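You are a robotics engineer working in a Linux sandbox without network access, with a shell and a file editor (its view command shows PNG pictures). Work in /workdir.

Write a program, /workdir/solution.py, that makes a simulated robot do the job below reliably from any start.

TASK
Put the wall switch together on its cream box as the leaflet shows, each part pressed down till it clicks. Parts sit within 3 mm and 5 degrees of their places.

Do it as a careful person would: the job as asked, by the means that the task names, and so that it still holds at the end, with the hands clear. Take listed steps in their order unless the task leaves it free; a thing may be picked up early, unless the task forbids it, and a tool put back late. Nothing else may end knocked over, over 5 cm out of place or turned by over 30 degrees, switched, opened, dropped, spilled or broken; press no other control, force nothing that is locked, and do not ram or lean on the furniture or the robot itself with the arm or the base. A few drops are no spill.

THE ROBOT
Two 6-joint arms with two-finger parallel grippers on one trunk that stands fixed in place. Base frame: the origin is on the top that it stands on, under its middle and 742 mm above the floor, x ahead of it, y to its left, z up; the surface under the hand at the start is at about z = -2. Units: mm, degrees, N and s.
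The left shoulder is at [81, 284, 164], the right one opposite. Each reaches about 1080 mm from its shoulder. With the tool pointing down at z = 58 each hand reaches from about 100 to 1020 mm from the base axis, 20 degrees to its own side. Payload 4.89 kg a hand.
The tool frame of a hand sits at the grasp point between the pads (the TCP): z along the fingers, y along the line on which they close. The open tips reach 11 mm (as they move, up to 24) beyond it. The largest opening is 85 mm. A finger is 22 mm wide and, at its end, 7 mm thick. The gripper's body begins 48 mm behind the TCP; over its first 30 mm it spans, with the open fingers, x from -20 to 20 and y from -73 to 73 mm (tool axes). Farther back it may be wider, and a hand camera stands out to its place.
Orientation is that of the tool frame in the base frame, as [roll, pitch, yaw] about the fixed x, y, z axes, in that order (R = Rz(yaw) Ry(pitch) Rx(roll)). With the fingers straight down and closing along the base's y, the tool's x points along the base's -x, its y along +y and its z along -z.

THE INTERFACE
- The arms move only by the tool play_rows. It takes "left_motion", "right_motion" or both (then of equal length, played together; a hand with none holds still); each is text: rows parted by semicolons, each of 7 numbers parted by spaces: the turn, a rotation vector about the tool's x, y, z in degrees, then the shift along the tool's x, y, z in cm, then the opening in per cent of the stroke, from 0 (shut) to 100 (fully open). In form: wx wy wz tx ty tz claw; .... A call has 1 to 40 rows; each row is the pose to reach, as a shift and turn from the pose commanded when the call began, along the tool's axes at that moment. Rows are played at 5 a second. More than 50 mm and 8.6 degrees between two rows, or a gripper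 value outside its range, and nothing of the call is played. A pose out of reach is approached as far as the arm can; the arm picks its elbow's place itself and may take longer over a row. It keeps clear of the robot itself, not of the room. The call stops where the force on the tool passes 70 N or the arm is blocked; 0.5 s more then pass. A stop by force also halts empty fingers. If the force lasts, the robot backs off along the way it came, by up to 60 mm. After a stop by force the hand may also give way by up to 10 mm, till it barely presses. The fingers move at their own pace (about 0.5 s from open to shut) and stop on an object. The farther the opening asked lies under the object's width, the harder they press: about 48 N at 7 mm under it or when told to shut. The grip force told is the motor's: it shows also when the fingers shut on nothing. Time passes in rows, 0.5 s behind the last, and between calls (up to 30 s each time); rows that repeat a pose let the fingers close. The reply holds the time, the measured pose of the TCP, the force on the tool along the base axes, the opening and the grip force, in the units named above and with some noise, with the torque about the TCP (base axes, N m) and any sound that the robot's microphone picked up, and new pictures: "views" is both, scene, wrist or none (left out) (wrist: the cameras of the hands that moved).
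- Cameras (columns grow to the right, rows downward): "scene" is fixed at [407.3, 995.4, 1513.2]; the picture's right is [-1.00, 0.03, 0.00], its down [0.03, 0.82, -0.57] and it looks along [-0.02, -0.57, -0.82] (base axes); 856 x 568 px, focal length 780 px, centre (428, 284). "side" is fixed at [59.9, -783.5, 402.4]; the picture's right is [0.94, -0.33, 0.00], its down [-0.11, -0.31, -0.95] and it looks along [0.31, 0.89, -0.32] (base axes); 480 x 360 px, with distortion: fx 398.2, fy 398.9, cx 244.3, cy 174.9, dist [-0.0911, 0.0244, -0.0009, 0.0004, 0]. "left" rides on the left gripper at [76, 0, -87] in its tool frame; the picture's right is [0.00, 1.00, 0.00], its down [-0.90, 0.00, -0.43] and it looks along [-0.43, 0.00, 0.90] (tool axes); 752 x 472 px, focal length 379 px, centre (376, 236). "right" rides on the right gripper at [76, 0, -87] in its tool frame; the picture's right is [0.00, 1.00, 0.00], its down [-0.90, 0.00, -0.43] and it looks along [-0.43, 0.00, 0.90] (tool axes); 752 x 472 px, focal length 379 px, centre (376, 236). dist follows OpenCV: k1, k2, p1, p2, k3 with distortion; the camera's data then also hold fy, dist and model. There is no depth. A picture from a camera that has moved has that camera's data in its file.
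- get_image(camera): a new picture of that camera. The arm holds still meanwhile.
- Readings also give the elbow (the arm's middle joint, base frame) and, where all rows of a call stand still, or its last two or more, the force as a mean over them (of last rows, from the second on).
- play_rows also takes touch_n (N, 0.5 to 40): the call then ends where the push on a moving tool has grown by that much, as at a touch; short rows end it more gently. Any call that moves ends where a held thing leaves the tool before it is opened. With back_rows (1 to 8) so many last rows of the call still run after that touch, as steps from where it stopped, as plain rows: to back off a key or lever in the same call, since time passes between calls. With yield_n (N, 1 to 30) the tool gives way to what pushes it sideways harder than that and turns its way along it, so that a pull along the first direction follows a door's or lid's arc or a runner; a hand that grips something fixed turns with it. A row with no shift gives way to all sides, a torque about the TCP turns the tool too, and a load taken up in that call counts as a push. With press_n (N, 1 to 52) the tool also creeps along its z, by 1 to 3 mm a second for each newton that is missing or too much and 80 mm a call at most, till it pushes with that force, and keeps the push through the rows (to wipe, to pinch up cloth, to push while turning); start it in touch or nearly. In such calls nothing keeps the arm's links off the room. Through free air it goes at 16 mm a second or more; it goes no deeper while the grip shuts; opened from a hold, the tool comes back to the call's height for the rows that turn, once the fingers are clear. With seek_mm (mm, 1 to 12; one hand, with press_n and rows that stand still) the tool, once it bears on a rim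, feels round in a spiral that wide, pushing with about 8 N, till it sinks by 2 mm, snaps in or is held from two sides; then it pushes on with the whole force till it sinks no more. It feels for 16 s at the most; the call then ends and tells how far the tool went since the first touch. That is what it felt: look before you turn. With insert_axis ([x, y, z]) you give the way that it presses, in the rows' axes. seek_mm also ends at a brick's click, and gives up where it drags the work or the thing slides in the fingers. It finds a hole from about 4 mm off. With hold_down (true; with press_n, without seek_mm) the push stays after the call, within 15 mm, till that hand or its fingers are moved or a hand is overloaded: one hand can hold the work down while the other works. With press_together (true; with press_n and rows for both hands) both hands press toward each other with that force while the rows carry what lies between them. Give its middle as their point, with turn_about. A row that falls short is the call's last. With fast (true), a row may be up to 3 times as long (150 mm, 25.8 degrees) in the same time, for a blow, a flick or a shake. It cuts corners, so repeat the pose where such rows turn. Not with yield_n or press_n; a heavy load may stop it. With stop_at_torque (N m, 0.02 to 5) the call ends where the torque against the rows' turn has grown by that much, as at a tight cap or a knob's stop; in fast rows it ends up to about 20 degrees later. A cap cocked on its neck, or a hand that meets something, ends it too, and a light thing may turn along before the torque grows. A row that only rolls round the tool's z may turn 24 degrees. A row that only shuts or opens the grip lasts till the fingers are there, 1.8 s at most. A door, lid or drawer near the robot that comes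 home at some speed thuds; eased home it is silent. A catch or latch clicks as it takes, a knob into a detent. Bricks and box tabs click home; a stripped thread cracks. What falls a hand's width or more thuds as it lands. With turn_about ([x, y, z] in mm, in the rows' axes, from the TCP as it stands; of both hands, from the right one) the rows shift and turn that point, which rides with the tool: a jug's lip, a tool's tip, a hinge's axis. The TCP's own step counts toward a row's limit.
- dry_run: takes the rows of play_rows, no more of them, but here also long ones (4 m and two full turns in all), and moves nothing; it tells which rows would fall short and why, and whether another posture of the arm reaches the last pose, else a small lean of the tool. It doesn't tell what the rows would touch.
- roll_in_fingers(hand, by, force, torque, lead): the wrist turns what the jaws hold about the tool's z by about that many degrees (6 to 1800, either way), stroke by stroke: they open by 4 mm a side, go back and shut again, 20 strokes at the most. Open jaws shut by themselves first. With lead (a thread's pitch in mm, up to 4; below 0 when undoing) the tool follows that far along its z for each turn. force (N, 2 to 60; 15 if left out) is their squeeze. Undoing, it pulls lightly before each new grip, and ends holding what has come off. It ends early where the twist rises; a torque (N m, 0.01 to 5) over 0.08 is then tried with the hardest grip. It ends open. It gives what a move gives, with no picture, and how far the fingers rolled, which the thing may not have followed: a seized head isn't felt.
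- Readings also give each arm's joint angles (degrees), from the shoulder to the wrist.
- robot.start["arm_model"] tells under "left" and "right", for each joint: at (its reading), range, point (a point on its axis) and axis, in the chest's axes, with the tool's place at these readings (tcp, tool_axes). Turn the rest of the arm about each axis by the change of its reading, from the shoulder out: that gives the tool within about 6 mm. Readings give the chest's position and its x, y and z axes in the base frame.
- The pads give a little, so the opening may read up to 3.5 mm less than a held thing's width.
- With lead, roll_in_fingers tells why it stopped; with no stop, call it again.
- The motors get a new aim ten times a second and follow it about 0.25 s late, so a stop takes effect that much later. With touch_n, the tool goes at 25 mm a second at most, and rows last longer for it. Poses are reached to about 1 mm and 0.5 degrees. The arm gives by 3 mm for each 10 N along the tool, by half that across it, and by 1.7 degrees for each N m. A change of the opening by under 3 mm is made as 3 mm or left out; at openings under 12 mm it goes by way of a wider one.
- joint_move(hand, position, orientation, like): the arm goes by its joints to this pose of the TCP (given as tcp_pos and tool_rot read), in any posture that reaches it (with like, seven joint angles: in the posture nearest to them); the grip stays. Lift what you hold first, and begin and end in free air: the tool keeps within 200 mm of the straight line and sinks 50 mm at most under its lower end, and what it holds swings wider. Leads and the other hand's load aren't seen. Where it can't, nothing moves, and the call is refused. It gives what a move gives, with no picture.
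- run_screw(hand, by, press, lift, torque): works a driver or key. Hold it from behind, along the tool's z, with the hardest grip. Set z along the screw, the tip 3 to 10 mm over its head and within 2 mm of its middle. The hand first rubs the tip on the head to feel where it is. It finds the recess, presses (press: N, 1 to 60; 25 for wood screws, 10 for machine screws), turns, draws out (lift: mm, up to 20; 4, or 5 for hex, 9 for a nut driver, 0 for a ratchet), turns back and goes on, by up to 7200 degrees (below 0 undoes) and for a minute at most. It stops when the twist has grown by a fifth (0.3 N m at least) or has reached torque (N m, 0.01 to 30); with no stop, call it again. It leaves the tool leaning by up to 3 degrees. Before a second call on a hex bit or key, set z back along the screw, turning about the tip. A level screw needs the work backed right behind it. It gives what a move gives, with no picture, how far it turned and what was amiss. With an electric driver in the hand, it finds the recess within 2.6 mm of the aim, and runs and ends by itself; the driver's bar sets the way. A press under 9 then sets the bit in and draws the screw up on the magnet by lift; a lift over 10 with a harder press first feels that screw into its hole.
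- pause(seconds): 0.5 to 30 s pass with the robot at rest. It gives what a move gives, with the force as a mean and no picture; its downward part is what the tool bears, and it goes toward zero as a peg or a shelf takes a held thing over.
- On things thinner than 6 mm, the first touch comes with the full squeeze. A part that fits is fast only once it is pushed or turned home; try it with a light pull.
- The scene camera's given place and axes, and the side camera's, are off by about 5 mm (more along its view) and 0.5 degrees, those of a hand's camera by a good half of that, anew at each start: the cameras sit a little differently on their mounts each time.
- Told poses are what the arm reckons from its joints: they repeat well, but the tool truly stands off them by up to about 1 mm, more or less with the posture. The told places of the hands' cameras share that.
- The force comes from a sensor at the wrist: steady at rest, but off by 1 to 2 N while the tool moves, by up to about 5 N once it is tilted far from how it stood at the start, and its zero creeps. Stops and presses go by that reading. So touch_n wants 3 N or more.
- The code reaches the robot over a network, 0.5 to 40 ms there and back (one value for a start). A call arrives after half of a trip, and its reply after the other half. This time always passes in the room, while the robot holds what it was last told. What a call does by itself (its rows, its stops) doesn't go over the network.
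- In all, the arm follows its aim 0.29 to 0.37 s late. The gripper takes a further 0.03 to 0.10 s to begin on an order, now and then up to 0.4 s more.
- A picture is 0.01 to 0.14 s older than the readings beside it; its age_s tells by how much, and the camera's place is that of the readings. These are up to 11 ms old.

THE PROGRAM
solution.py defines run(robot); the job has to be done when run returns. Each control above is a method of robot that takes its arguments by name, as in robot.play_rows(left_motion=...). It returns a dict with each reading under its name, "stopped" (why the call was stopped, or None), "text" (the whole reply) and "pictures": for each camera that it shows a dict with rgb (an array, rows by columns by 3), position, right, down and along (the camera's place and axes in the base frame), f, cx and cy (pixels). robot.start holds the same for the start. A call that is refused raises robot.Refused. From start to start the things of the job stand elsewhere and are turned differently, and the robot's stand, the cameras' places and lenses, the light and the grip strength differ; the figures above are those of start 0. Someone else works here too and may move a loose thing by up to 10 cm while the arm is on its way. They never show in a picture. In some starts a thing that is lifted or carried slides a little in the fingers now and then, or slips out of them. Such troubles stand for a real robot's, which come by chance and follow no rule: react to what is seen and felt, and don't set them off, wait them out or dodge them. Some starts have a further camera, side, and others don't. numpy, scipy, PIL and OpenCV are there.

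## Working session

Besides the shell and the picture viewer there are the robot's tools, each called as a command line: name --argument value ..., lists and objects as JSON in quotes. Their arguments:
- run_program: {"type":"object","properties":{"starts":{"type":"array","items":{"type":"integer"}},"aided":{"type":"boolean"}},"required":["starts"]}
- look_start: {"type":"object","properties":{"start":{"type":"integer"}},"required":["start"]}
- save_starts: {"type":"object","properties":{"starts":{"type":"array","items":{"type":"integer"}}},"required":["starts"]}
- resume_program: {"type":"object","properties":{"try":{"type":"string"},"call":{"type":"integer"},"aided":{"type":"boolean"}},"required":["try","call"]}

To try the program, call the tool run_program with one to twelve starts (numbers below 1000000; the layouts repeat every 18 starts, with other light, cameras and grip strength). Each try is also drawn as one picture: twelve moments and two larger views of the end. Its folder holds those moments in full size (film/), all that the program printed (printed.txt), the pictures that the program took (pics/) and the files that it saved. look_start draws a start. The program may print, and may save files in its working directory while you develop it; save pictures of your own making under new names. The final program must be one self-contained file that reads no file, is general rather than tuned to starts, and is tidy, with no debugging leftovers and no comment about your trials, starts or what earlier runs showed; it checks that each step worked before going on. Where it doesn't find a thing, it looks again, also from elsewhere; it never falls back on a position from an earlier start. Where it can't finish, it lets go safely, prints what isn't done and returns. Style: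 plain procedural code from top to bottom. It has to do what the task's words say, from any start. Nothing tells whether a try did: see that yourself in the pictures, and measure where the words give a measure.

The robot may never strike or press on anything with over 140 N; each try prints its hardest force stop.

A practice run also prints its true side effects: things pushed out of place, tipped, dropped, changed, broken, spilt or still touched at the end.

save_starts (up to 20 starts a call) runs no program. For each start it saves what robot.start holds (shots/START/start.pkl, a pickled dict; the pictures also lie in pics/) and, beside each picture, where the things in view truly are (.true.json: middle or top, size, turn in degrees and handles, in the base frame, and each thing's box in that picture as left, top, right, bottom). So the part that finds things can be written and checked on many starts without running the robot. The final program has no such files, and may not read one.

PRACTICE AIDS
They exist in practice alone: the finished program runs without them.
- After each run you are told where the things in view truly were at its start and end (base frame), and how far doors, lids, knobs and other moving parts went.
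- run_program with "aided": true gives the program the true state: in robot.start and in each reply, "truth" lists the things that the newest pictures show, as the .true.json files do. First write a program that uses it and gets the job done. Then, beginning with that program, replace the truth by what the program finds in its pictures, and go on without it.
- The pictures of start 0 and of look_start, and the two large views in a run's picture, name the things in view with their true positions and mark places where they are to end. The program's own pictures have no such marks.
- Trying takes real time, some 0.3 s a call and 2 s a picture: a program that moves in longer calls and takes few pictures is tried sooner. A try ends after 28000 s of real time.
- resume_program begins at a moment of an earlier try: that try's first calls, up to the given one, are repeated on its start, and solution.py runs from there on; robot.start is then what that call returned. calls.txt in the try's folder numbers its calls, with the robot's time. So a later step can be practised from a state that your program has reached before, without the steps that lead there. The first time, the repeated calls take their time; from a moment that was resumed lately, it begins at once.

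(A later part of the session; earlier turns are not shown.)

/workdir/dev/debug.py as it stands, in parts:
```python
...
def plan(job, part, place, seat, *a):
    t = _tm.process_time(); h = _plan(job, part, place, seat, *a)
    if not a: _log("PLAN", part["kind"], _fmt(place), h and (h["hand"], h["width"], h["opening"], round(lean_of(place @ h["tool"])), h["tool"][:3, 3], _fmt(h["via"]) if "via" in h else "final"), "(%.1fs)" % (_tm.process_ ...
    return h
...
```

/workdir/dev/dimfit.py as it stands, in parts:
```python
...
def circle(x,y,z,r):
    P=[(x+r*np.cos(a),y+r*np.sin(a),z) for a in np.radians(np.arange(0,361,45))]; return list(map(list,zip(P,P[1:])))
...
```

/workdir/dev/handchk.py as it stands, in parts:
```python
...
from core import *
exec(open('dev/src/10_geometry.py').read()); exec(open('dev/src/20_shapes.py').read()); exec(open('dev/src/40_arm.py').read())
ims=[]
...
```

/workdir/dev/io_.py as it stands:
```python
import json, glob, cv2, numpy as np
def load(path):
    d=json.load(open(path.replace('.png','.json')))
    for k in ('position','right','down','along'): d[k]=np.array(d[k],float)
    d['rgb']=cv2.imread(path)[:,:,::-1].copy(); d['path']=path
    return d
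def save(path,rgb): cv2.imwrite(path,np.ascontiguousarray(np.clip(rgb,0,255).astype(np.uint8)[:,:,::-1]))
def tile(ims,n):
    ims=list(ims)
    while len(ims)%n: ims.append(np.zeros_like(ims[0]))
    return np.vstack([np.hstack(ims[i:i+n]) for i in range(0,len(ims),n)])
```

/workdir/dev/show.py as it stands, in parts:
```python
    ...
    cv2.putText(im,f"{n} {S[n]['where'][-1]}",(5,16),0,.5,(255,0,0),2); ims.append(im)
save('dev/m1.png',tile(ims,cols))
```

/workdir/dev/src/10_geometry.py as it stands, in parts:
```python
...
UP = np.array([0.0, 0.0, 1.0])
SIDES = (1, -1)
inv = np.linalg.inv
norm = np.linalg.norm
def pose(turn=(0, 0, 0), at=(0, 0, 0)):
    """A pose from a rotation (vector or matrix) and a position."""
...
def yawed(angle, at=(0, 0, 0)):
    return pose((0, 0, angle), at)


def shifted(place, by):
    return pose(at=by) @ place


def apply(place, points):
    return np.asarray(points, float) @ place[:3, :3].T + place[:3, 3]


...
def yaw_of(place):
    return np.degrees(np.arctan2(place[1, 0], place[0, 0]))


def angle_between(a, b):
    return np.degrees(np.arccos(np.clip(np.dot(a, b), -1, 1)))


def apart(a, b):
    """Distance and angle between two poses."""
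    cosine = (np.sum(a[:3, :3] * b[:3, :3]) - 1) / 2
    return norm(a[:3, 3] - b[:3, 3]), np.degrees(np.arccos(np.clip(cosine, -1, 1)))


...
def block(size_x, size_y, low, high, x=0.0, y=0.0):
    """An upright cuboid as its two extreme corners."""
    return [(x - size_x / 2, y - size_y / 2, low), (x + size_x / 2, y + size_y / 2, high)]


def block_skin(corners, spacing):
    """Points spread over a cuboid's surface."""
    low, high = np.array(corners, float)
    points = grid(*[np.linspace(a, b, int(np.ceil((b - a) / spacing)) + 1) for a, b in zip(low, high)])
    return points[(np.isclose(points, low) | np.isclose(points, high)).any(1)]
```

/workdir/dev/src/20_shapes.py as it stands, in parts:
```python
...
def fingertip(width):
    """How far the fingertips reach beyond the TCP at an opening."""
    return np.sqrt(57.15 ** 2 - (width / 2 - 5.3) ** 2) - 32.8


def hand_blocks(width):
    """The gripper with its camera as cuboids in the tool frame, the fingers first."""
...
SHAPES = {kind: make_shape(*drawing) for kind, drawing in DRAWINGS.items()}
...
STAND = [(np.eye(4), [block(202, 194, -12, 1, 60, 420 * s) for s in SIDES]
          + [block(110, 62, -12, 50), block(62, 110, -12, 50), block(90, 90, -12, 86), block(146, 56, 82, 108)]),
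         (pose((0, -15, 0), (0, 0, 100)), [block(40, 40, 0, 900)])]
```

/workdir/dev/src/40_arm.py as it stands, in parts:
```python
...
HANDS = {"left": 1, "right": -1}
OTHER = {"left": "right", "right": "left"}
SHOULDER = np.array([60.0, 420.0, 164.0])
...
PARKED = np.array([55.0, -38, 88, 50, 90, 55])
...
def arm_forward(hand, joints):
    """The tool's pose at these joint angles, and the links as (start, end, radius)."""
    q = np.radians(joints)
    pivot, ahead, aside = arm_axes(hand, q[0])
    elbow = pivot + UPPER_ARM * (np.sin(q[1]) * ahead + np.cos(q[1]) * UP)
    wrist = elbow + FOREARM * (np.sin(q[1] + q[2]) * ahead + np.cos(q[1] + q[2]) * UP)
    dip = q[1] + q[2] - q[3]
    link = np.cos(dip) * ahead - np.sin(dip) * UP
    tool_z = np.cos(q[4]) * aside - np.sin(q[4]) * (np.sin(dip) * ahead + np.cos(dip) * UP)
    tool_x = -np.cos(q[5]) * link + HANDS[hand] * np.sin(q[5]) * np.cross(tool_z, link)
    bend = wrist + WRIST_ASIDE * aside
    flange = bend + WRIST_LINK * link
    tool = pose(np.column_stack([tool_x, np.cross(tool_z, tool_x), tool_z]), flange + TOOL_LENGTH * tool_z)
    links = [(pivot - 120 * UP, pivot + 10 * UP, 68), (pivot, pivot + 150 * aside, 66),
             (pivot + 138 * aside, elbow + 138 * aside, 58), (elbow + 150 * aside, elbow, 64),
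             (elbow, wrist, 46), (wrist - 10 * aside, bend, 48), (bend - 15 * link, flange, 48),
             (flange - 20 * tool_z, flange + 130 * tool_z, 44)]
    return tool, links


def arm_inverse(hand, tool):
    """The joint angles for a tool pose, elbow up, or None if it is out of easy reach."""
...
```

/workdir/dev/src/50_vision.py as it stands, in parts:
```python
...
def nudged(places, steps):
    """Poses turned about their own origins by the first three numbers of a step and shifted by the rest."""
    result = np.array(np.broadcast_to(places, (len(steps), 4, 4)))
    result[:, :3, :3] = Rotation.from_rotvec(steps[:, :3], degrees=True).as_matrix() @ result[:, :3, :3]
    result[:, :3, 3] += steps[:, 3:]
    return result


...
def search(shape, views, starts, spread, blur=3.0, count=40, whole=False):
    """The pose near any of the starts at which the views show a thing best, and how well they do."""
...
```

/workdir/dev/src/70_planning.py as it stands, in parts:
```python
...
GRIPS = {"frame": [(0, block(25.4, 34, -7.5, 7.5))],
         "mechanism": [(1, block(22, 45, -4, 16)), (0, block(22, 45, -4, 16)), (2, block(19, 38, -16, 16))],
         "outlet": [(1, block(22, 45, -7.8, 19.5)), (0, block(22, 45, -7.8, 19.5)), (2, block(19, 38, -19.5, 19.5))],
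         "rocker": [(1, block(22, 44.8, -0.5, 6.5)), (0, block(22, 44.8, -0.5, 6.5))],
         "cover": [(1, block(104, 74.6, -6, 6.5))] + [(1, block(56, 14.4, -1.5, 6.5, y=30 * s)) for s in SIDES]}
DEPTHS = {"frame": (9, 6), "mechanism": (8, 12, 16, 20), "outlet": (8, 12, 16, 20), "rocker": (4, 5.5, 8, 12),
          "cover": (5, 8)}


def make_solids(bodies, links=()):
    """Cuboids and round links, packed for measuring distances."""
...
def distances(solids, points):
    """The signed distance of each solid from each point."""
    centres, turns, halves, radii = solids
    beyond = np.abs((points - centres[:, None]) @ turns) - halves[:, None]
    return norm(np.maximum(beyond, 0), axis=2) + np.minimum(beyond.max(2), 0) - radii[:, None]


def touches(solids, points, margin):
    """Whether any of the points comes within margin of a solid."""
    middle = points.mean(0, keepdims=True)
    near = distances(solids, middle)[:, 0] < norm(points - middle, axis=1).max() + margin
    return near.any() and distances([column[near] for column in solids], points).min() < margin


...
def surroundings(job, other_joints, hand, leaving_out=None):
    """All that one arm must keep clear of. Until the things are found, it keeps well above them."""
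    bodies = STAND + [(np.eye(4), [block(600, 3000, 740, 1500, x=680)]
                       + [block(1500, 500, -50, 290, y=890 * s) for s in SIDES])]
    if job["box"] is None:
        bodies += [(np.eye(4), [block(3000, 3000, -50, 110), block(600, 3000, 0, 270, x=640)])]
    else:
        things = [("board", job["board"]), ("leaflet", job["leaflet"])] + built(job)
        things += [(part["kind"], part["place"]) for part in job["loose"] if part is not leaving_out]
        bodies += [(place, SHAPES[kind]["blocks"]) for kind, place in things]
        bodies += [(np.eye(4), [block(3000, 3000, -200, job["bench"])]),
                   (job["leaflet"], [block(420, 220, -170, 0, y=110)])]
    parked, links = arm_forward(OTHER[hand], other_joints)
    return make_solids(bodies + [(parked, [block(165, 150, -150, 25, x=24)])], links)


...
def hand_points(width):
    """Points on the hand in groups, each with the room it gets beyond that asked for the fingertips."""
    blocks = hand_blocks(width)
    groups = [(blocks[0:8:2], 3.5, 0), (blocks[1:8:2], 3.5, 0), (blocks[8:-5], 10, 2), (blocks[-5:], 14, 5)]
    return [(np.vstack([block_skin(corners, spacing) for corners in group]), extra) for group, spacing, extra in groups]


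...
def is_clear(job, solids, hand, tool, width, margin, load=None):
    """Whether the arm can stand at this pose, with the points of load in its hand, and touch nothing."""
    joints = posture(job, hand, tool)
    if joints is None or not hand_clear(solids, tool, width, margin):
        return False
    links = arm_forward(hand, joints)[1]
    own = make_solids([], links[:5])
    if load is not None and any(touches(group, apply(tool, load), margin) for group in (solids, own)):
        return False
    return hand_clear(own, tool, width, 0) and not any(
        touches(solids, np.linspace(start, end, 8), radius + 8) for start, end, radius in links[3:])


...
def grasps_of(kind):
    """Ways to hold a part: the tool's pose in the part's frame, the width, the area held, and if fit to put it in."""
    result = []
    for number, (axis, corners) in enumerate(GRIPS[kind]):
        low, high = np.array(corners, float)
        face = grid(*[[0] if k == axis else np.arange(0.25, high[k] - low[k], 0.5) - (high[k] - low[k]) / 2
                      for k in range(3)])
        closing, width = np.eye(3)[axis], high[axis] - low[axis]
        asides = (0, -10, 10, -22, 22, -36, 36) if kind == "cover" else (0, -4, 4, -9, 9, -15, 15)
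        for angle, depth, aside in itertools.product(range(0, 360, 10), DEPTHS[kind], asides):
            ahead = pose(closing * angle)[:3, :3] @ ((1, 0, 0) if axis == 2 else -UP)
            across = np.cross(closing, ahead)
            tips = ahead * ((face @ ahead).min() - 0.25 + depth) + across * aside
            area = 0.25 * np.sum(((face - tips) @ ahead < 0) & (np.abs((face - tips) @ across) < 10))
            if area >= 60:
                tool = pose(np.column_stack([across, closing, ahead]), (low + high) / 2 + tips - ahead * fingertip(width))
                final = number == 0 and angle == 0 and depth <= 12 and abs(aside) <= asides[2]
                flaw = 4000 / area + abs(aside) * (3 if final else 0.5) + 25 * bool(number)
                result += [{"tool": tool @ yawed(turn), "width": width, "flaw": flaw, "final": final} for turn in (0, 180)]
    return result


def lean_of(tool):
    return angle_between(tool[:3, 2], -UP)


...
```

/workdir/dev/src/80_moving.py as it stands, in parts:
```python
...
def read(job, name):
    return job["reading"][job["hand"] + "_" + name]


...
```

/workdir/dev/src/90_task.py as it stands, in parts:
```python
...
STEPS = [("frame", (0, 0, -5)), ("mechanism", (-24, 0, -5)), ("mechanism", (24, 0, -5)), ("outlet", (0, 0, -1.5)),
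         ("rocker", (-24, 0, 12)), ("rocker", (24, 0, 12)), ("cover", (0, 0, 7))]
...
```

```bash
cd /workdir && cat > dev/t_dry.py <<'EOF'
exec(open('/workdir/dev/off.py').read())
import re,collections
D=[d for s in (0,1) for d in pickle.load(open(f'runs/016_start{s}/dry.pkl','rb'))]
P=[]
for h,w,way,t,oq in D:
    m=re.search(r'\(row (\d+): ([^;]*); short by ([\d.]+) mm and ([\d.]+)',t)
    if not m: P+= [(h,w,way[k],oq,0) for k in (-1,-6,-11)]; continue
    k=int(m.group(1))-1
    if k>0: P.append((h,w,way[k-1],oq,0))
    if 'meet' in m.group(2) and (k==0 or apart(way[k],way[k-1])[1]>float(m.group(4))-1):
        P.append((h,w,way[k],oq,(1 if 'body' in m.group(2) else 2)+2*(k>=len(way)-10)))
        if k>=len(way)-10: P.append((h,w,shifted(way[k],float(m.group(3))*UP),oq,0))
F=[];L=[];Q=[]
for h,w,T,oq,l in P:
    q=arm_inverse(h,T)
    if q is None: continue
    links=arm_forward(h,q)[1]; pk,ol=arm_forward(OTHER[h],oq)
    S=make_solids(STAND+[(pk,[block(165,150,-150,25,x=24)])],ol+links[:5])
    rows=[distances(S,np.linspace(a,b,16)).min(1)-r for a,b,r in links[2:]]
    hb=hand_blocks(w)
    for g in (hb[:-5],hb[-5:-3],hb[-3:-2],hb[-2:]):
        rows.append(distances(S,apply(T,np.vstack([block_skin(c,20) for c in g]))).min(1))
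    F.append(rows);L.append(l);Q.append((h,w,T,q,oq))
pickle.dump((np.array(F),np.array(L),Q),open('dev/dryF.pkl','wb'))
EOF
time python3 dev/t_dry.py; cat > dev/t_dry2.py <<'EOF'
exec(open('/workdir/dev/off.py').read())
import collections
F,L,Q=pickle.load(open('dev/dryF.pkl','rb')); print(F.shape,np.bincount(L))
M='upper elbow fore w1 w2 w3 fing body box cam'.split(); S='plL plR f1 f2 f3 plate post ohand obase osh oupper oelbow ofore ow1 ow2 ow3 base sh upper elbow fore'.split()
F[:,:3,16:]=999; F[:,3:6,19:]=999
print('      ',' '.join('%6s'%s for s in S))
for m,r in zip(M,F[L==0].min(0)): print('%6s'%m,' '.join('%6.0f'%v for v in r))
for l in (3,4,1,2):
    G=F[L==l].reshape((L==l).sum(),-1); a=G.argmin(1); print('label',l)
    for k,n in collections.Counter(a).most_common(14): print('  ',M[k//len(S)],S[k%len(S)],n,np.percentile(G[a==k,k],(0,25,50,75,95,100)).round())
EOF
python3 dev/t_dry2.py
```

```text
(12970, 10, 21) [11316   575   697   276   106]
          plL    plR     f1     f2     f3  plate   post  ohand  obase    osh oupper oelbow  ofore    ow1    ow2    ow3   base     sh  upper  elbow   fore
 upper    105    105    165    158    128    112      8    153    324    281    291    522    449    389    323    246    999    999    999    999    999
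 elbow    338    347    198    207    168    137     -6    143    310    267    278    508    438    379    313    236    999    999    999    999    999
  fore     88     96     69     72     46     31      1     16    129     70     82    330    209    206    190    119    999    999    999    999    999
    w1     78     92    -12     -8    -33    -39    -15    -51     43     38     60    240    144    149    109      5     49     59     54    999    999
    w2     94    103    -12    -17    -34    -43    -16    -56     -3     -2      8    194     96    112    108      4     89     46     39    999    999
    w3     65     56      7     15    -20    -37    -13    -47      1     -1     10    184     86     99    109     16     70     37     45    999    999
  fing     -2      5     -7     -5    -28    -13    -18     75     -8     -6     24    216    206    285    292    177     -1     -1     13    189     18
  body     43     46      1      7    -14    -13    -11     21      5     -1     24    210    172    235    235    126     48     16     31    221     23
   box     66     32      1      9    -14    -13     -8     52      3      8     21    220    193    264    282    162     61     15     23    241     17
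   cam     38     24      0      3    -18    -13    -19     29    -16    -12      5    200    179    253    253    131     19     -6      7    217    -28
label 3
   fing sh 52 [-4. 10. 15. 21. 29. 36.]
   w2 post 50 [-17. -12.  -8.  -5.  -4.  -2.]
   fing plate 33 [-13. -13. -12.  -9.  -4.  -2.]
   fing post 20 [-8. -7. -4. -0.  3.  3.]
   cam post 18 [-18. -15. -12. -10.  -6.  -6.]
   fing f3 16 [-32. -12.  -9.  -4.  -3.  -2.]
   fing obase 15 [ 6. 14. 17. 23. 32. 37.]
   cam sh 14 [-9. -7. -2.  2. 14. 17.]
   elbow post 9 [-6.  8. 11. 16. 21. 23.]
   fing base 8 [-5. 11. 17. 21. 24. 25.]
   w2 plate 4 [-42. -38. -36. -31. -23. -20.]
   w3 post 4 [-14. -14.  -8.  -1.   1.   2.]
   fing plL 4 [11. 13. 16. 18. 20. 20.]
   fing f2 3 [-10. -10. -10.  -6.  -4.  -3.]
label 4
   cam obase 23 [-21. -11.  -9.  -3.   2.   2.]
   w2 osh 14 [-4.  2.  3.  7. 10. 12.]
   fing obase 14 [-4.  6.  9. 13. 15. 16.]
   cam osh 11 [-20.  -7.  -5.  -2.   6.  10.]
   fing osh 10 [-8.  2.  8. 18. 20. 20.]
   w3 obase 5 [ 5.  6.  6. 10. 10. 11.]
   w3 osh 4 [ 5.  8.  9. 10. 11. 11.]
   box obase 4 [-2.  1.  2.  4.  5.  6.]
   box osh 4 [ 9. 11. 12. 14. 14. 14.]
   w2 obase 4 [-6.  2.  8. 12. 12. 12.]
   elbow post 3 [-5. -0.  4.  6.  8.  9.]
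   w2 ohand 3 [-37. -29. -22. -14.  -8.  -6.]
   body osh 2 [-2. -0.  2.  4.  5.  6.]
   cam fore 2 [-7. -5. -3. -1.  1.  1.]
label 1
   w2 post 164 [-67. -39. -28. -18.  -7.   7.]
   fing sh 133 [-59. -18.  -1.   8.  18.  36.]
   fing post 70 [-20. -17. -13.  -8.  -2.  29.]
   w3 post 64 [-62. -41. -32. -21.  -9.  -3.]
   elbow post 45 [-67. -27. -14.  -3.  24.  29.]
   cam post 26 [-19. -17. -16. -14. -11.  -7.]
   fing base 17 [-22.  -7.  -2.   9.  15.  17.]
   fing upper 10 [-35. -12.  -5.   5.  13.  16.]
   box post 9 [-18. -11.  -9.  -5.   8.  15.]
   w1 post 8 [-65. -62. -57. -29.  -9.  -6.]
   body post 8 [-18. -17. -12.  -9.  -1.   0.]
   cam obase 5 [-58. -24.  -1.   6.  15.  17.]
   w3 ohand 4 [-24. -21. -15.  -8.  -5.  -4.]
   w2 ohand 4 [-26. -21. -18. -11.   2.   6.]
label 2
   fing obase 212 [-68. -40. -23.  -7.   7.  18.]
   w2 ohand 138 [-88. -60. -48. -30.  -6.  10.]
   w3 ohand 120 [-83. -45. -34. -14.   4.  27.]
   fing osh 116 [-64. -47. -28. -14.   8.  27.]
   cam obase 37 [-64. -36. -22. -15.  -4.   3.]
   cam osh 21 [-61. -40. -23. -10.   4.   9.]
   w1 ohand 10 [-72. -48. -34. -15.  -9.  -4.]
   box obase 9 [-16. -12. -10.  -5.  -4.  -4.]
   elbow post 9 [-49. -45. -22. -13.  -6.  -6.]
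   cam fore 5 [-17. -16. -14. -12. -10.  -9.]
   body obase 4 [-63. -61. -45. -28. -23. -22.]
   cam oupper 4 [-25. -24. -22. -16.  -3.  -0.]
   box osh 3 [-41. -34. -27. -13.  -1.   2.]
   fore ohand 2 [10. 13. 15. 18. 20. 20.]
real	0m38.687s
user	0m38.751s
sys	0m0.132s
```

```bash
cd /workdir && cat > dev/t_dry3.py <<'EOF'
exec(open('/workdir/dev/off.py').read())
F,L,Q=pickle.load(open('dev/dryF.pkl','rb'))
PTS={w:np.vstack([block_skin(c,14) for c in hand_blocks(w)[:-5]]) for w in (30,57,85.2)}
def pts(q): return apply(q[2],PTS[q[1]])
ims=[]
for own in (1,0):
  A=[];B=[]
  for q,l in zip(Q,L):
    if (q[2][1,3]*HANDS[q[0]]>0)!=own: continue
    p=pts(q); p[:,1]=abs(p[:,1])
    if l==0: A.append(p)
  A=np.vstack(A)
  for z in (10,30,50,70,100,130):
    im=np.zeros((300,300,3),np.uint8); p=A[abs(A[:,2]-z)<6]
    u=((p[:,0]+100)/1.5).astype(int); v=((p[:,1]-150)/1.5).astype(int); ok=(u>=0)&(u<300)&(v>=0)&(v<300); im[v[ok],u[ok]]=255
    cv2.rectangle(im,(40,117),(173,243),(255,0,0)); cv2.circle(im,(107,180),45,(255,0,0)); cv2.putText(im,f'{own} z{z}',(3,14),0,.5,(0,255,0),2); ims.append(im)
save('dev/m1.png',tile(ims,6))
EOF
python3 dev/t_dry3.py
```

```text
(no output)
```

View /workdir/dev/m1.png

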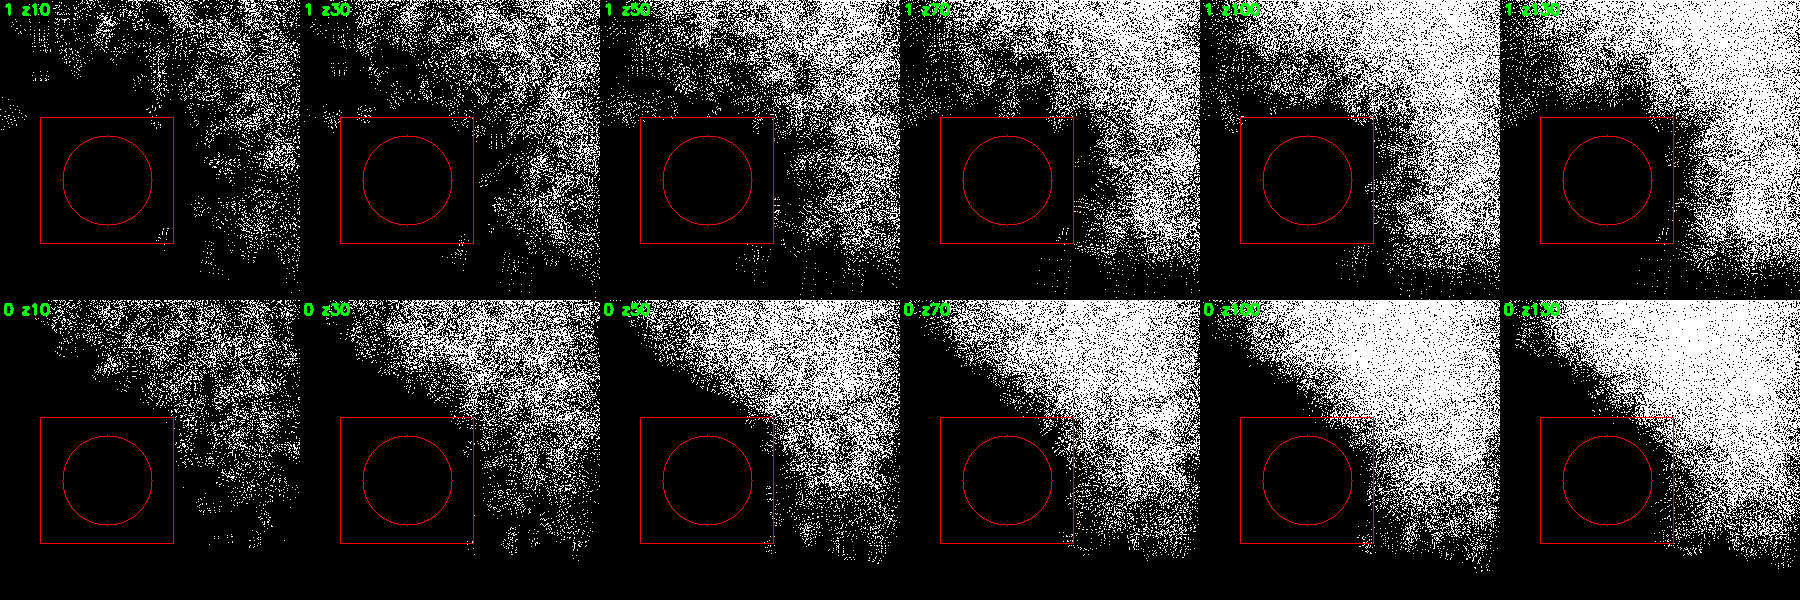

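```bash
cd /workdir && cat > dev/t_dry4.py <<'EOF'
exec(open('/workdir/dev/off.py').read())
from scipy.optimize import minimize
F,L,Q=pickle.load(open('dev/dryF.pkl','rb'))
M='upper elbow fore w1 w2 w3 fing body box cam'.split(); S='plL plR f1 f2 f3 plate post ohand obase osh oupper oelbow ofore ow1 ow2 ow3 base sh upper elbow fore'.split()
F[:,:3,16:]=999; F[:,3:6,19:]=999
def feat(h,w,T,oq):
    q=arm_inverse(h,T); links=arm_forward(h,q)[1]; pk,ol=arm_forward(OTHER[h],oq)
    So=make_solids(STAND+[(pk,[block(165,150,-150,25,x=24)])],ol+links[:5])
    rows=[distances(So,np.linspace(a,b,16)).min(1)-r for a,b,r in links[2:]]
    hb=hand_blocks(w)
    for g in (hb[:-5],hb[-5:-3],hb[-3:-2],hb[-2:]): rows.append(distances(So,apply(T,np.vstack([block_skin(c,20) for c in g]))).min(1))
    G=np.array(rows); G[:3,16:]=999; G[3:6,19:]=999
    print(q.round(),[(M[k//21],S[k%21],round(G.ravel()[k])) for k in np.argsort(G.ravel())[:5]])
def P(p,r): return pose(Rotation.from_euler('xyz',r,degrees=True).as_matrix(),p)
feat('left',85,P((144.2,-266.3,59.5),(167.5,1.5,169.7)),PARKED)
feat('left',34,P((216,-443.8,73.6),(176.6,4.6,91.2)),PARKED)
feat('right',45,P((280.5, 297.6, 178.6),(-171.1, -27.7, -99.9)),PARKED)
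feat('right',45,P((238, 305, 108),(180, -33, -80)),PARKED)
keep=(L==0)|(L>2); F=F[keep];L=L[keep]; near=F.min((1,2))<70; print('bad far',(L[~near]>0).sum()); F=F[near];L=L[near]; y=L>0
def g(x):
    d=F-x[:10,None]-x[10:]; k=d.reshape(len(d),-1).argmin(1); m=d.min((1,2))
    s=np.where(y,1,-1); z=s*(m+3*y)/3; w=np.where(y,4,1); l=np.logaddexp(0,z); loss=(w*np.log1p(l)).sum()+.002*(x**2).sum()
    dm=w/(1+l)/(1+np.exp(-z))*s/3; G=np.zeros(31); np.add.at(G,k//21,-dm); np.add.at(G,10+k%21,-dm)
    return loss,G+.004*x
r=minimize(g,np.zeros(31),jac=True,method='L-BFGS-B'); x=r.x
print(dict(zip(M,x[:10].round().tolist()))); print(dict(zip(S,x[10:].round().tolist())))
m=(F-x[:10,None]-x[10:]).min((1,2))
for t in (-10,-5,0,5,10,15,20): print(t,'bad missed',(m[y]>t).sum(),'of',y.sum(),'ok lost',(m[~y]<t).sum())
EOF
python3 dev/t_dry4.py
```

```text
[ 74.  41.  75. 105.  97.  65.] [('fing', 'obase', 15), ('fing', 'osh', 22), ('cam', 'osh', 23), ('body', 'obase', 32), ('body', 'osh', 33)]
[ 72.  59.  43. 107.  92. -17.] [('fing', 'obase', 13), ('fing', 'osh', 15), ('elbow', 'post', 22), ('upper', 'post', 34), ('w3', 'obase', 38)]
[ 67.  60.  21.  56. 105. -12.] [('elbow', 'post', 49), ('upper', 'post', 52), ('cam', 'fore', 65), ('body', 'fore', 79), ('w2', 'ohand', 94)]
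[ 71.  63.  26.  60. 105. -25.] [('elbow', 'post', 23), ('upper', 'post', 30), ('fing', 'obase', 50), ('fing', 'osh', 52), ('cam', 'fore', 56)]
bad far 0
{'upper': -0.0, 'elbow': -1.0, 'fore': 6.0, 'w1': -5.0, 'w2': -5.0, 'w3': -2.0, 'fing': 0.0, 'body': -10.0, 'box': -5.0, 'cam': -14.0}
{'plL': -9.0, 'plR': -6.0, 'f1': 1.0, 'f2': 3.0, 'f3': -7.0, 'plate': -26.0, 'post': 3.0, 'ohand': -57.0, 'obase': 17.0, 'osh': 16.0, 'oupper': 0.0, 'oelbow': 0.0, 'ofore': 0.0, 'ow1': 0.0, 'ow2': 0.0, 'ow3': -2.0, 'base': 28.0, 'sh': 19.0, 'upper': -0.0, 'elbow': 0.0, 'fore': -16.0}
-10 bad missed 293 of 382 ok lost 110
-5 bad missed 185 of 382 ok lost 310
0 bad missed 66 of 382 ok lost 678
5 bad missed 27 of 382 ok lost 999
10 bad missed 12 of 382 ok lost 1248
15 bad missed 6 of 382 ok lost 1529
20 bad missed 2 of 382 ok lost 1861
```

```bash
cd /workdir && cat > dev/t_dry5.py <<'EOF'
exec(open('/workdir/dev/off.py').read())
np.set_printoptions(precision=0)
F,L,Q=pickle.load(open('dev/dryF.pkl','rb'))
F[:,:3,16:]=999; F[:,3:6,19:]=999
rest=F[:,3:].min((1,2))
idx=[k for k in range(len(L)) if F[k,:3,6].min()<32 and rest[k]>30 and L[k] in (0,3)]
print(len(idx))
for l in (3,0):
  for k in sorted([k for k in idx if L[k]==l],key=lambda k:F[k,1,6])[:22]:
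    h,w,T,q,oq=Q[k]; print(l,h[0],F[k,:3,6],q,T[:3,3],arm_forward(h,q)[1][3][0],rest[k].round())
EOF
python3 dev/t_dry5.py
```

```text
46
3 r [ 30.  14. 177.] [ 73.  56.  45.  86. 124. 156.] [287. 330. 109.] [ 18. -39. 402.] 52.0
3 l [ 31.  16. 179.] [ 73.  57.  49. 100. 123. 114.] [ 301. -356.   80.] [ 22.  36. 397.] 36.0
3 r [ 32.  17. 180.] [ 73.  57.  46.  80. 135.  89.] [324. 297. 113.] [ 23. -36. 397.] 38.0
3 l [129. 119.   1.] [ 98.  33.  90.  91. 134.  20.] [  16. -128.   99.] [-122.  209.  518.] 34.0
0 r [ 13.   2. 123.] [ -47.  -49.  138.   91.   92. -116.] [ 273. -468.  213.] [-47. -82. 442.] 65.0
0 r [29.  5. 54.] [ -62.  -53.  145.   91.   90. -166.] [ 246. -485.  160.] [ 29. -49. 417.] 50.0
0 l [ 21.   5. 153.] [ 78.  50.  53. 142. 128. 114.] [ 262. -461.  259.] [-19.  70. 436.] 45.0
0 r [ 17.   6. 125.] [ -47.  -48.  146.  100.   92. -116.] [ 273. -468.  153.] [-45. -85. 446.] 40.0
0 r [27.  6. 58.] [-61. -53. 134.  50.  66.  69.] [ 273. -324.  241.] [ 25. -51. 420.] 33.0
0 r [ 23.   7. 164.] [-39. -53. 132.  78.  83.  52.] [ 272. -383.  253.] [-110.  -91.  420.] 62.0
0 l [ 23.   7. 165.] [-39. -53. 129.  77.  90.  63.] [258. 404. 274.] [-112.   91.  419.] 76.0
0 r [31.  8. 56.] [ -62.  -53.  136.   82.   90. -166.] [ 246. -485.  220.] [ 30. -51. 420.] 66.0
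0 r [ 23.   8. 149.] [ -42.  -49.  139.   92.   90. -128.] [ 284. -440.  206.] [-79. -92. 440.] 71.0
0 l [24. 10. 69.] [-59. -52. 130.  73.  90.  -1.] [242. 461. 260.] [ 16.  57. 427.] 82.0
0 l [ 23.  10. 136.] [-45. -48. 135.  86.  91. -49.] [273. 452. 223.] [-54.  91. 451.] 72.0
0 r [ 26.  12. 150.] [ -42.  -48.  148.  102.   90. -128.] [ 284. -440.  146.] [-75. -96. 446.] 49.0
0 l [ 25.  12. 138.] [-45. -47. 144.  95.  91. -49.] [273. 452. 163.] [-52.  93. 453.] 48.0
0 r [ 31.  15. 178.] [ 73.  56.  44.  85. 124. 156.] [287. 330. 121.] [ 18. -41. 404.] 53.0
0 r [ 31.  15. 178.] [ 73.  56.  44.  85. 124. 156.] [287. 330. 121.] [ 18. -41. 404.] 53.0
0 l [ 32.  17. 180.] [ 73.  56.  48.  99. 123. 114.] [ 301. -356.   91.] [ 22.  38. 400.] 36.0
0 l [ 32.  17. 180.] [ 73.  56.  48.  99. 123. 114.] [ 301. -356.   92.] [ 22.  38. 400.] 36.0
0 r [ 32.  17. 180.] [ 73.  56.  45.  79. 135.  89.] [324. 297. 122.] [ 23. -37. 399.] 38.0
0 r [ 33.  17. 180.] [ 73.  56.  45.  78. 135.  89.] [324. 297. 125.] [ 23. -38. 400.] 38.0
0 r [ 36.  18. 146.] [ 74.  51.  96. 203. 120. -94.] [255. 332.  77.] [  4. -63. 434.] 47.0
0 r [ 34.  18. 168.] [-38. -49. 135.  75.  68. 116.] [ 299. -321.  235.] [ -99. -102.  441.] 75.0
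0 r [ 34.  19. 170.] [-38. -49. 127.  74.  93.  41.] [ 247. -415.  276.] [-102. -103.  441.] 83.0
```

```bash
cd /workdir && python3 - <<'EOF'
import re
p='dev/src/40_arm.py'; s=open(p).read()
s=s.replace("(elbow + 150 * aside, elbow, 64)","(elbow + 172 * aside, elbow, 64)").replace("(pivot, pivot + 150 * aside, 66)","(pivot, pivot + 160 * aside, 68)")
open(p,'w').write(s)
p='dev/src/70_planning.py'; s=open(p).read()
s=s.replace("""    parked, links = arm_forward(OTHER[hand], other_joints)
""","""    parked, links = arm_forward(OTHER[hand], other_joints)
    links += [(SHOULDER * (1, s, 0), SHOULDER * (1, s, 1), BASE_BERTH) for s in SIDES]
""").replace("""          "cover": (5, 8)}
""","""          "cover": (5, 8)}
BASE_BERTH = 92.0  # the robot brings no hand closer than this to the axis of an arm's base
""")
open(p,'w').write(s)
EOF
cat > dev/t_dry6.py <<'EOF'
exec(open('/workdir/dev/off.py').read())
import collections
F,L,Q=pickle.load(open('dev/dryF.pkl','rb'))
M='upper elbow fore w1 w2 w3 fing body box cam'.split(); S='plL plR f1 f2 f3 plate post ohand obase osh oupper oelbow ofore ow1 ow2 ow3 base sh upper elbow fore'.split()
F[:,:3,16:]=999; F[:,3:6,19:]=999
far=pose(at=(3000,0,0)); job=dict(box=far,board=far,leaflet=far,done=[],loose=[],bench=-150,refused={h:[] for h in HANDS})
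for BASE_BERTH in (70,92,100):
    so={h:surroundings(job,PARKED,h) for h in HANDS}
    idx=[k for k in range(len(L)) if L[k]>2 or (L[k]==0 and k%6==0)]
    ok=np.array([is_clear(job,so[Q[k][0]],Q[k][0],Q[k][2],Q[k][1],1) for k in idx]); l=L[idx]
    print(BASE_BERTH,'bad accepted',(ok&(l>0)).sum(),'of',(l>0).sum(),'ok lost',(~ok&(l==0)).sum(),'of',(l==0).sum())
    print(collections.Counter((M[F[k].argmin()//21],S[F[k].argmin()%21]) for k,o in zip(idx,ok) if o and L[k]))
EOF
python3 dev/t_dry6.py; cat dev/t_plan.py
```

```text
70 bad accepted 107 of 382 ok lost 269 of 1894
Counter({('fing', 'sh'): 45, ('fing', 'obase'): 25, ('fing', 'osh'): 6, ('fing', 'base'): 6, ('fing', 'plL'): 4, ('box', 'osh'): 4, ('cam', 'sh'): 3, ('w2', 'obase'): 2, ('fing', 'fore'): 2, ('fing', 'post'): 2, ('w3', 'osh'): 1, ('cam', 'plR'): 1, ('w2', 'osh'): 1, ('elbow', 'post'): 1, ('cam', 'obase'): 1, ('cam', 'fore'): 1, ('fing', 'plR'): 1, ('w3', 'obase'): 1})
92 bad accepted 65 of 382 ok lost 298 of 1894
Counter({('fing', 'sh'): 43, ('box', 'osh'): 4, ('fing', 'osh'): 4, ('fing', 'obase'): 4, ('fing', 'plL'): 2, ('fing', 'fore'): 2, ('cam', 'sh'): 2, ('fing', 'post'): 2, ('elbow', 'post'): 1, ('fing', 'plR'): 1})
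100 bad accepted 55 of 382 ok lost 323 of 1894
Counter({('fing', 'sh'): 41, ('box', 'osh'): 4, ('fing', 'osh'): 3, ('fing', 'fore'): 2, ('fing', 'post'): 2, ('fing', 'obase'): 1, ('elbow', 'post'): 1, ('fing', 'plR'): 1})
exec(open('/workdir/dev/off.py').read())
S=pickle.load(open('dev/scenes.pkl','rb'))
ST=[("frame",(0,0,-5)),("mechanism",(24,0,-5)),("mechanism",(-24,0,-5)),("outlet",(0,0,-1.5)),("rocker",(24,0,12)),("rocker",(-24,0,12)),("cover",(0,0,7))]
for s in map(int,sys.argv[1:]):
    sc=S[s]
    job=dict(reading={h+'_joint angles':np.insert(PARKED,2,0) for h in HANDS},hand='right',refused={h:[] for h in HANDS},box=sc['box'],board=sc['board'],leaflet=sc['leaflet'],bench=sc['board'][2,3]-8,done=[],loose=[dict(kind=k,place=p) for k,p in sc['parts']])
    msg=f'{s}:'
    for kind,at in ST:
        seat=pose(at=at); t0=time.process_time()
        for part in [p for p in job['loose'] if p['kind']==kind]:
            for it in range(4):
                h=plan(job,part,part['place'],seat)
                if h is None: msg+=f' {kind[:3]} NONE!!'; break
                T=part['place']@h['tool']
                msg+=f" {kind[:3]} {h['hand'][0]} w{h['width']:.0f}+{h['opening']-h['width']:.0f} l{lean_of(T):.0f} f{h['flaw']:.0f}"
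                job['hand']=h['hand']
                if 'via' not in h: break
                msg+=f">l{lean_of(h['via']@h['tool']):.0f} d{apart(h['via'],part['place'])[0]:.0f}"; part['place']=h['via']
            if h is not None: break
        job['loose']=[p for p in job['loose'] if p is not part]; job['done'].append((kind,seat))
        msg+=f' ({time.process_time()-t0:.1f}s) |'
    print(msg,flush=True)
```

```bash
cd /workdir && python3 - <<'EOF'
p='dev/src/70_planning.py'; s=open(p).read()
s=s.replace("""    links += [(SHOULDER * (1, s, 0), SHOULDER * (1, s, 1), BASE_BERTH) for s in SIDES]
""","").replace("""BASE_BERTH = 92.0  # the robot brings no hand closer than this to the axis of an arm's base
""","""BERTH = 30.0  # the robot keeps its fingers about this far from the bases and shoulders of its arms
""").replace("""    own = make_solids([], links[:5])
""","""    own = make_solids([], links[:5])
    shoulders = make_solids([], links[:2] + arm_forward(OTHER[hand], PARKED)[1][:2])
    if any(touches(shoulders, apply(tool, points), BERTH) for points, _ in hand_points(round(width))[:3]):
        return False
""")
open(p,'w').write(s)
EOF
sed -i 's/BASE_BERTH in (70,92,100)/BERTH in (20,25,30,36)/; s/print(BASE_BERTH/print(BERTH/' dev/t_dry6.py; python3 dev/t_dry6.py
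```

```text
20 bad accepted 40 of 382 ok lost 297 of 1894
Counter({('fing', 'sh'): 10, ('fing', 'plL'): 4, ('box', 'osh'): 4, ('fing', 'obase'): 4, ('fing', 'base'): 3, ('w2', 'obase'): 2, ('fing', 'fore'): 2, ('cam', 'sh'): 2, ('fing', 'post'): 2, ('w3', 'osh'): 1, ('cam', 'plR'): 1, ('w2', 'osh'): 1, ('cam', 'obase'): 1, ('cam', 'fore'): 1, ('fing', 'plR'): 1, ('w3', 'obase'): 1})
25 bad accepted 26 of 382 ok lost 315 of 1894
Counter({('fing', 'sh'): 4, ('fing', 'obase'): 4, ('box', 'osh'): 3, ('fing', 'plL'): 2, ('w2', 'obase'): 2, ('fing', 'fore'): 2, ('cam', 'sh'): 2, ('fing', 'post'): 2, ('w3', 'osh'): 1, ('w2', 'osh'): 1, ('cam', 'obase'): 1, ('fing', 'plR'): 1, ('w3', 'obase'): 1})
30 bad accepted 17 of 382 ok lost 329 of 1894
Counter({('box', 'osh'): 2, ('w2', 'obase'): 2, ('fing', 'fore'): 2, ('fing', 'sh'): 2, ('fing', 'post'): 2, ('fing', 'plL'): 1, ('cam', 'sh'): 1, ('fing', 'obase'): 1, ('w2', 'osh'): 1, ('cam', 'obase'): 1, ('fing', 'plR'): 1, ('w3', 'obase'): 1})
36 bad accepted 12 of 382 ok lost 347 of 1894
Counter({('w2', 'obase'): 2, ('fing', 'fore'): 2, ('fing', 'post'): 2, ('box', 'osh'): 1, ('fing', 'obase'): 1, ('w2', 'osh'): 1, ('cam', 'obase'): 1, ('fing', 'plR'): 1, ('w3', 'obase'): 1})
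```

```bash
cd /workdir && (python3 dev/t_plan.py 0 1 2 3 4 5 6 7 8 > /tmp/p1 & python3 dev/t_plan.py 9 10 11 12 13 14 15 16 17 > /tmp/p2; wait); cat /tmp/p1 /tmp/p2 | sed 's/ f[0-9]*//g; s/(0\.[0-9]s)//g'
```

```text
0:ra r w25+12 l0  | mec r w45+12 l39>l50 d51 mec r w45+12 l0  | mec r w45+12 l30>l60 d215 mec r w45+12 l0  | out r w45+12 l8>l10 d32 out r w45+12 l30>l60 d8 out r w45+12 l0 (1.4s) | roc r w45+12 l1  | roc r w45+12 l1  | cov l w75+11 l5  |
1:ra r w25+12 l1  | mec r w45+12 l6>l10 d29 mec l w45+12 l40>l50 d78 mec l w45+12 l0 (2.8s) | mec r w45+12 l50>l40 d79 mec r w45+12 l0  | out r w45+12 l30>l60 d68 out r w45+12 l0  | roc l w45+12 l19>l20 d175 roc l w45+12 l0  | roc l w45+12 l1  | cov l w75+11 l8  |
2:ra r w25+12 l0  | mec r w45+12 l30>l40 d29 mec r w45+12 l0  | mec r w45+12 l39>l50 d148 mec r w45+12 l0  | out r w45+12 l42>l50 d10 out r w45+12 l0  | roc l w45+12 l0  | roc l w45+12 l1  | cov l w75+11 l4  |
3:ra r w25+12 l1  | mec l w45+12 l58>l50 d82 mec l w45+12 l0  | mec l w45+12 l42>l50 d36 mec l w45+12 l0  | out l w45+12 l30>l60 d54 out l w45+12 l0  | roc l w45+12 l1  | roc r w45+12 l6  | cov l w75+11 l12>l0 d167 cov l w75+11 l0  |
4:ra r w25+12 l9  | mec l w45+12 l50>l40 d31 mec r w45+12 l0  | mec l w45+12 l36>l50 d125 mec r w45+12 l0  | out r w45+12 l31>l60 d216 out r w45+12 l0  | roc r w45+12 l1  | roc r w45+12 l0  | cov l w75+11 l0  |
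5:ra r w25+12 l6  | mec l w45+12 l41>l50 d59 mec r w45+12 l0  | mec l w45+12 l35>l50 d55 mec l w45+12 l0  | out l w45+12 l41>l50 d33 out r w45+12 l0  | roc r w45+12 l1  | roc r w45+12 l1  | cov l w75+11 l7  |
6:ra r w25+12 l9  | mec r w45+12 l43>l40 d61 mec r w45+12 l0  | mec r w45+12 l36>l50 d51 mec r w45+12 l0  | out r w45+12 l26>l50 d86 out r w45+12 l0  | roc r w45+12 l0  | roc r w45+12 l8  | cov l w75+11 l10  |
7:ra r w25+12 l8  | mec r w45+12 l41>l50 d80 mec r w45+12 l0  | mec r w45+12 l44>l40 d15 mec r w45+12 l0  | out r w45+12 l41>l50 d37 out r w45+12 l0  | roc r w45+12 l11>l30 d54 roc r w45+12 l0  | roc l w45+12 l1  | cov l w75+11 l11  |
8:ra r w25+12 l2  | mec r w45+12 l31>l50 d50 mec r w45+12 l0  | mec r w45+6 l42>l50 d169 mec r w45+12 l0  | out r w45+12 l38>l50 d46 out r w45+12 l0  | roc r w45+12 l1  | roc l w45+12 l0  | cov l w75+11 l4  |
9:ra r w25+12 l10  | mec r w45+12 l39>l50 d23 mec r w45+12 l0  | mec r w45+12 l3>l10 d21 mec r w45+12 l40>l50 d5 mec r w45+12 l0 (3.2s) | out r w45+6 l42>l50 d58 out r w45+12 l0  | roc r w45+12 l1  | roc l w45+12 l3  | cov l w75+11 l12  |
10:ra r w25+12 l1  | mec r w45+12 l7>l20 d36 mec l w45+12 l40>l50 d5 mec l w45+12 l0 (1.0s) | mec l w45+12 l42>l50 d103 mec l w45+12 l0  | out l w45+12 l41>l50 d25 out l w45+12 l0  | roc l w45+12 l21  | roc l w45+12 l0  | cov l w75+11 l3  |
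11:ra r w25+12 l1  | mec r w45+12 l30>l60 d146 mec r w45+12 l0  | mec r w45+12 l0  | out r w45+12 l39>l50 d49 out r w45+12 l0  | roc r w45+12 l2  | roc l w45+12 l1  | cov l w75+11 l7  |
12:ra r w25+12 l1  | mec l w45+12 l58>l40 d38 mec l w45+12 l0  | mec l w45+12 l44>l40 d188 mec l w45+12 l0  | out r w45+12 l40>l50 d8 out r w45+12 l0  | roc r w45+12 l0  | roc l w45+12 l1  | cov l w75+11 l9  |
13:ra r w25+12 l11  | mec r w45+12 l39>l50 d45 mec r w45+12 l0  | mec r w45+12 l14>l0 d90 mec r w45+12 l40>l50 d5 mec r w45+12 l0 (1.0s) | out r w45+12 l40>l50 d63 out r w45+12 l0  | roc r w45+12 l1  | roc l w45+12 l1  | cov l w75+11 l7  |
14:ra r w25+12 l1  | mec r w45+12 l35>l60 d203 mec r w45+12 l0  | mec r w45+12 l32>l60 d170 mec r w45+12 l0  | out r w45+12 l48>l40 d36 out r w45+12 l0  | roc r w45+12 l1  | roc l w45+12 l0  | cov l w75+11 l7  |
15:ra r w25+12 l1  | mec r w45+12 l1  | mec l w45+12 l36>l50 d166 mec r w45+12 l0  | out r w45+12 l30>l60 d60 out r w45+12 l0  | roc r w45+12 l1  | roc r w45+12 l1  | cov l w75+11 l5  |
16:ra r w25+12 l0  | mec l w45+12 l60>l50 d53 mec r w45+12 l0  | mec l w45+12 l41>l50 d81 mec r w45+12 l0  | out r w45+12 l6>l10 d50 out r w45+12 l40>l50 d8 out r w45+12 l0 (5.4s) | roc r w45+12 l0  | roc NONE!!  | cov r w75+11 l8  |
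17:ra r w25+12 l0  | mec r w45+12 l0  | mec r w45+12 l41>l50 d35 mec r w45+12 l0  | out r w45+12 l43>l40 d24 out r w45+12 l0  | roc r w22+12 l20>l10 d33 roc r w45+12 l0  | roc l w45+12 l3  | cov r w75+11 l12  |
```

```bash
cd /workdir && python3 - <<'EOF'
p='dev/src/70_planning.py'; s=open(p).read()
old=s[s.index("                result += [{\"tool\": tool @ yawed(turn)"):s.index("def lean_of")]
new='''                for skew, turn in itertools.product(SKEWS if aside == 0 or kind == "rocker" else [0], (0, 180)):
                    askew = pose(at=fingertip(width) * UP) @ pose((skew, 0, 0)) @ yawed(turn, -fingertip(width) * UP)
                    result.append({"tool": tool @ askew, "width": width, "flaw": flaw + 4 * abs(skew),
                                   "final": final and not skew})
    return result


'''
s=s.replace(old,new).replace("BERTH = 30.0 ","SKEWS = (0, -9, 9, -17, 17)\nBERTH = 30.0 ")
open(p,'w').write(s)
EOF
python3 dev/t_plan.py 16 | sed 's/(0\.[0-9]s)//g'; python3 -c "
exec(open('dev/off.py').read())
for k in GRIPS: t=time.time(); print(k,len(grasps_of(k)),time.time()-t)"
```

```text
16: fra r w25+12 l0 f22  | mec l w45+12 l60 f13>l50 d53 mec r w45+12 l0 f25  | mec l w45+12 l41 f13>l50 d81 mec r w45+12 l0 f25  | out r w45+12 l6 f11>l10 d50 out r w45+12 l40 f13>l50 d8 out r w45+12 l0 f17 (6.7s) | roc r w45+12 l0 f71  | roc r w22+12 l26 f92>l9 d199 roc r w45+12 l0 f29  | cov r w75+11 l8 f25  |
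frame 760 0.05629420280456543
mechanism 7932 0.4635589122772217
outlet 8082 0.49463486671447754
rocker 4680 0.24665451049804688
cover 528 0.13268089294433594
```

```bash
cd /workdir; cat > dev/t_moved.py <<'EOF'
exec(open('/workdir/dev/off.py').read())
np.set_printoptions(precision=0)
S=pickle.load(open('dev/scenes.pkl','rb')); R=np.random.default_rng(int(sys.argv[1])); n=bad=0; tt=[]
for s in range(18):
    sc=S[s]
    job=dict(reading={h+'_joint angles':np.insert(PARKED,2,0) for h in HANDS},hand='right',refused={h:[] for h in HANDS},box=sc['box'],board=sc['board'],leaflet=sc['leaflet'],bench=sc['board'][2,3]-8,done=[],loose=[dict(kind=k,place=p,setbacks=0) for k,p in sc['parts']])
    for kind,at in STEPS:
        seat=pose(at=at); part=next(p for p in job['loose'] if p['kind']==kind); p0=part['place']
        for rep in range(2):
            for k in range(50):
                a=R.uniform(0,7); up=np.argmax(abs(p0[2,:3])); ax=p0[:3,up]*np.sign(p0[2,up]); v=np.cross(ax,UP)
                p=nudged(p0,np.array([[*(v/(norm(v)+1e-9)*angle_between(ax,UP)),*(R.uniform(40,100)*np.array([np.cos(a),np.sin(a)])),0]]))[0]
                p=nudged(p,np.array([[0,0,R.uniform(-25,25),0,0,0]]))[0]
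                C=apply(p,SHAPES[kind]['corners']); on=(abs(apply(inv(job['board']),C)[:,:2])<(345,55)).all(1)
                p[2,3]+=job['bench']+8*on.any()-C[:,2].min()+.01
                so=surroundings(job,PARKED,'left',part)
                if not touches(so,apply(shifted(p,3*UP),SHAPES[kind]['skin']),2.5): break
            else: continue
            part['place']=p; t=time.process_time(); h=plan(job,part,p,seat); n+=1; tt.append(time.process_time()-t)
            if h is None: bad+=1; print(s,kind,p[:3,3],'yaw',round(yaw_of(p)),'up',up,'leaflet',apply(inv(job['leaflet']@pose((-60,0,0))),p[:3,3]),'box',apply(inv(job['box']),p[:3,3]),'%.0fs'%tt[-1],flush=True)
        part['place']=p0; job['loose']=[p for p in job['loose'] if p is not part]; job['done'].append((kind,seat))
print(n,bad,np.percentile(tt,(50,90,99)))
EOF
(timeout 560 python3 dev/t_moved.py 1 > /tmp/p1 & timeout 560 python3 dev/t_moved.py 2 > /tmp/p2; wait); cat /tmp/p1 /tmp/p2
```

```text
3 cover [ 103. -276.   15.] yaw 171 up 2 leaflet [ 281. -204.    9.] box [356. -46. -30.] 0s
248 1 [0. 1. 6.]
3 frame [160. 396.   9.] yaw -88 up 2 leaflet [-393. -236.    2.] box [-316. -104.  -36.] 0s
249 1 [0. 1. 6.]
```

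```bash
cd /workdir && python3 - <<'EOF'
import glob,re,numpy as np
for f in sorted(glob.glob('runs/01[02]_start*/log.txt')):
    pic=0
    for l in open(f):
        if 'PIC' in l: pic=int(l.split()[1])
        if l.startswith('HOLD'):
            v=np.array(re.findall(r'-?\d+\.\d*(?:e[-+]\d+)?',l),float)
            if abs(v[:3]).max()>1.6 or abs(v[3:]).max()>3: print(f[5:16],pic,l.strip())
EOF
```

```text
010_start15 64 HOLD outlet shift [-2.  -0.6  0.8] turn [ 0.1 -1.8 -0.4]
010_start15 80 HOLD rocker shift [ 2.4  0.8 -2.6] turn [-0.6  4.7 -0.6]
010_start15 81 HOLD rocker shift [-2.  -0.5  2.6] turn [ 0.  -1.5  0.2]
010_start2/ 18 HOLD mechanism shift [ 1.8 -0.3  0.7] turn [1.2 3.6 0.6]
010_start2/ 32 HOLD mechanism shift [ 0.4 -0.1  2.8] turn [-0.7 -0.8 -0.7]
010_start2/ 46 HOLD outlet shift [ 0.2 -0.2  1.1] turn [ 0.3  4.6 -0.6]
010_start2/ 52 HOLD rocker shift [3.4 0.3 4.7] turn [ 0.3 11.1  0.7]
010_start2/ 53 HOLD rocker shift [-1.7  0.   1.8] turn [ 0.1 -0.9 -0.1]
010_start2/ 64 HOLD cover shift [-0.3 -0.1  5.5] turn [-0.1 -0.2 -0.1]
012_start18 25 HOLD mechanism shift [ 0.2  0.5 -1.7] turn [-0.  -0.5  0. ]
012_start19 63 HOLD rocker shift [ 1.1  0.1 -1.7] turn [ 0.   0.8 -0. ]
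012_start21 33 HOLD outlet shift [-1.1  0.1 -1.2] turn [ 0.  -3.7 -0. ]
012_start21 38 HOLD rocker shift [-0.2  0.1 -2.1] turn [-0.  -1.2  0. ]
012_start21 39 HOLD rocker shift [-0.9  0.2  1.8] turn [-0.   0.3  0. ]
012_start22 9 HOLD frame shift [-0.3 -0.   3.7] turn [-0.   0.1 -0. ]
012_start22 25 HOLD mechanism shift [-7.7 -0.1  0.3] turn [ -0. -27.   0.]
012_start22 26 HOLD mechanism shift [-4.7  0.1 -1.3] turn [-0.  -5.5  0. ]
012_start27 9 HOLD frame shift [0.1 0.1 2. ] turn [ 0.  -0.3  0. ]
012_start27 44 HOLD rocker shift [-0.3  0.1  2.1] turn [ 0.   0.5 -0. ]
012_start27 45 HOLD rocker shift [-0.5  0.1  2.1] turn [0.  0.7 0. ]
012_start35 16 HOLD mechanism shift [-0.8  0.3  0.6] turn [-0.   3.8  0. ]
012_start35 45 HOLD rocker shift [-1.9  0.2  1.8] turn [-0.   1.2  0. ]
```

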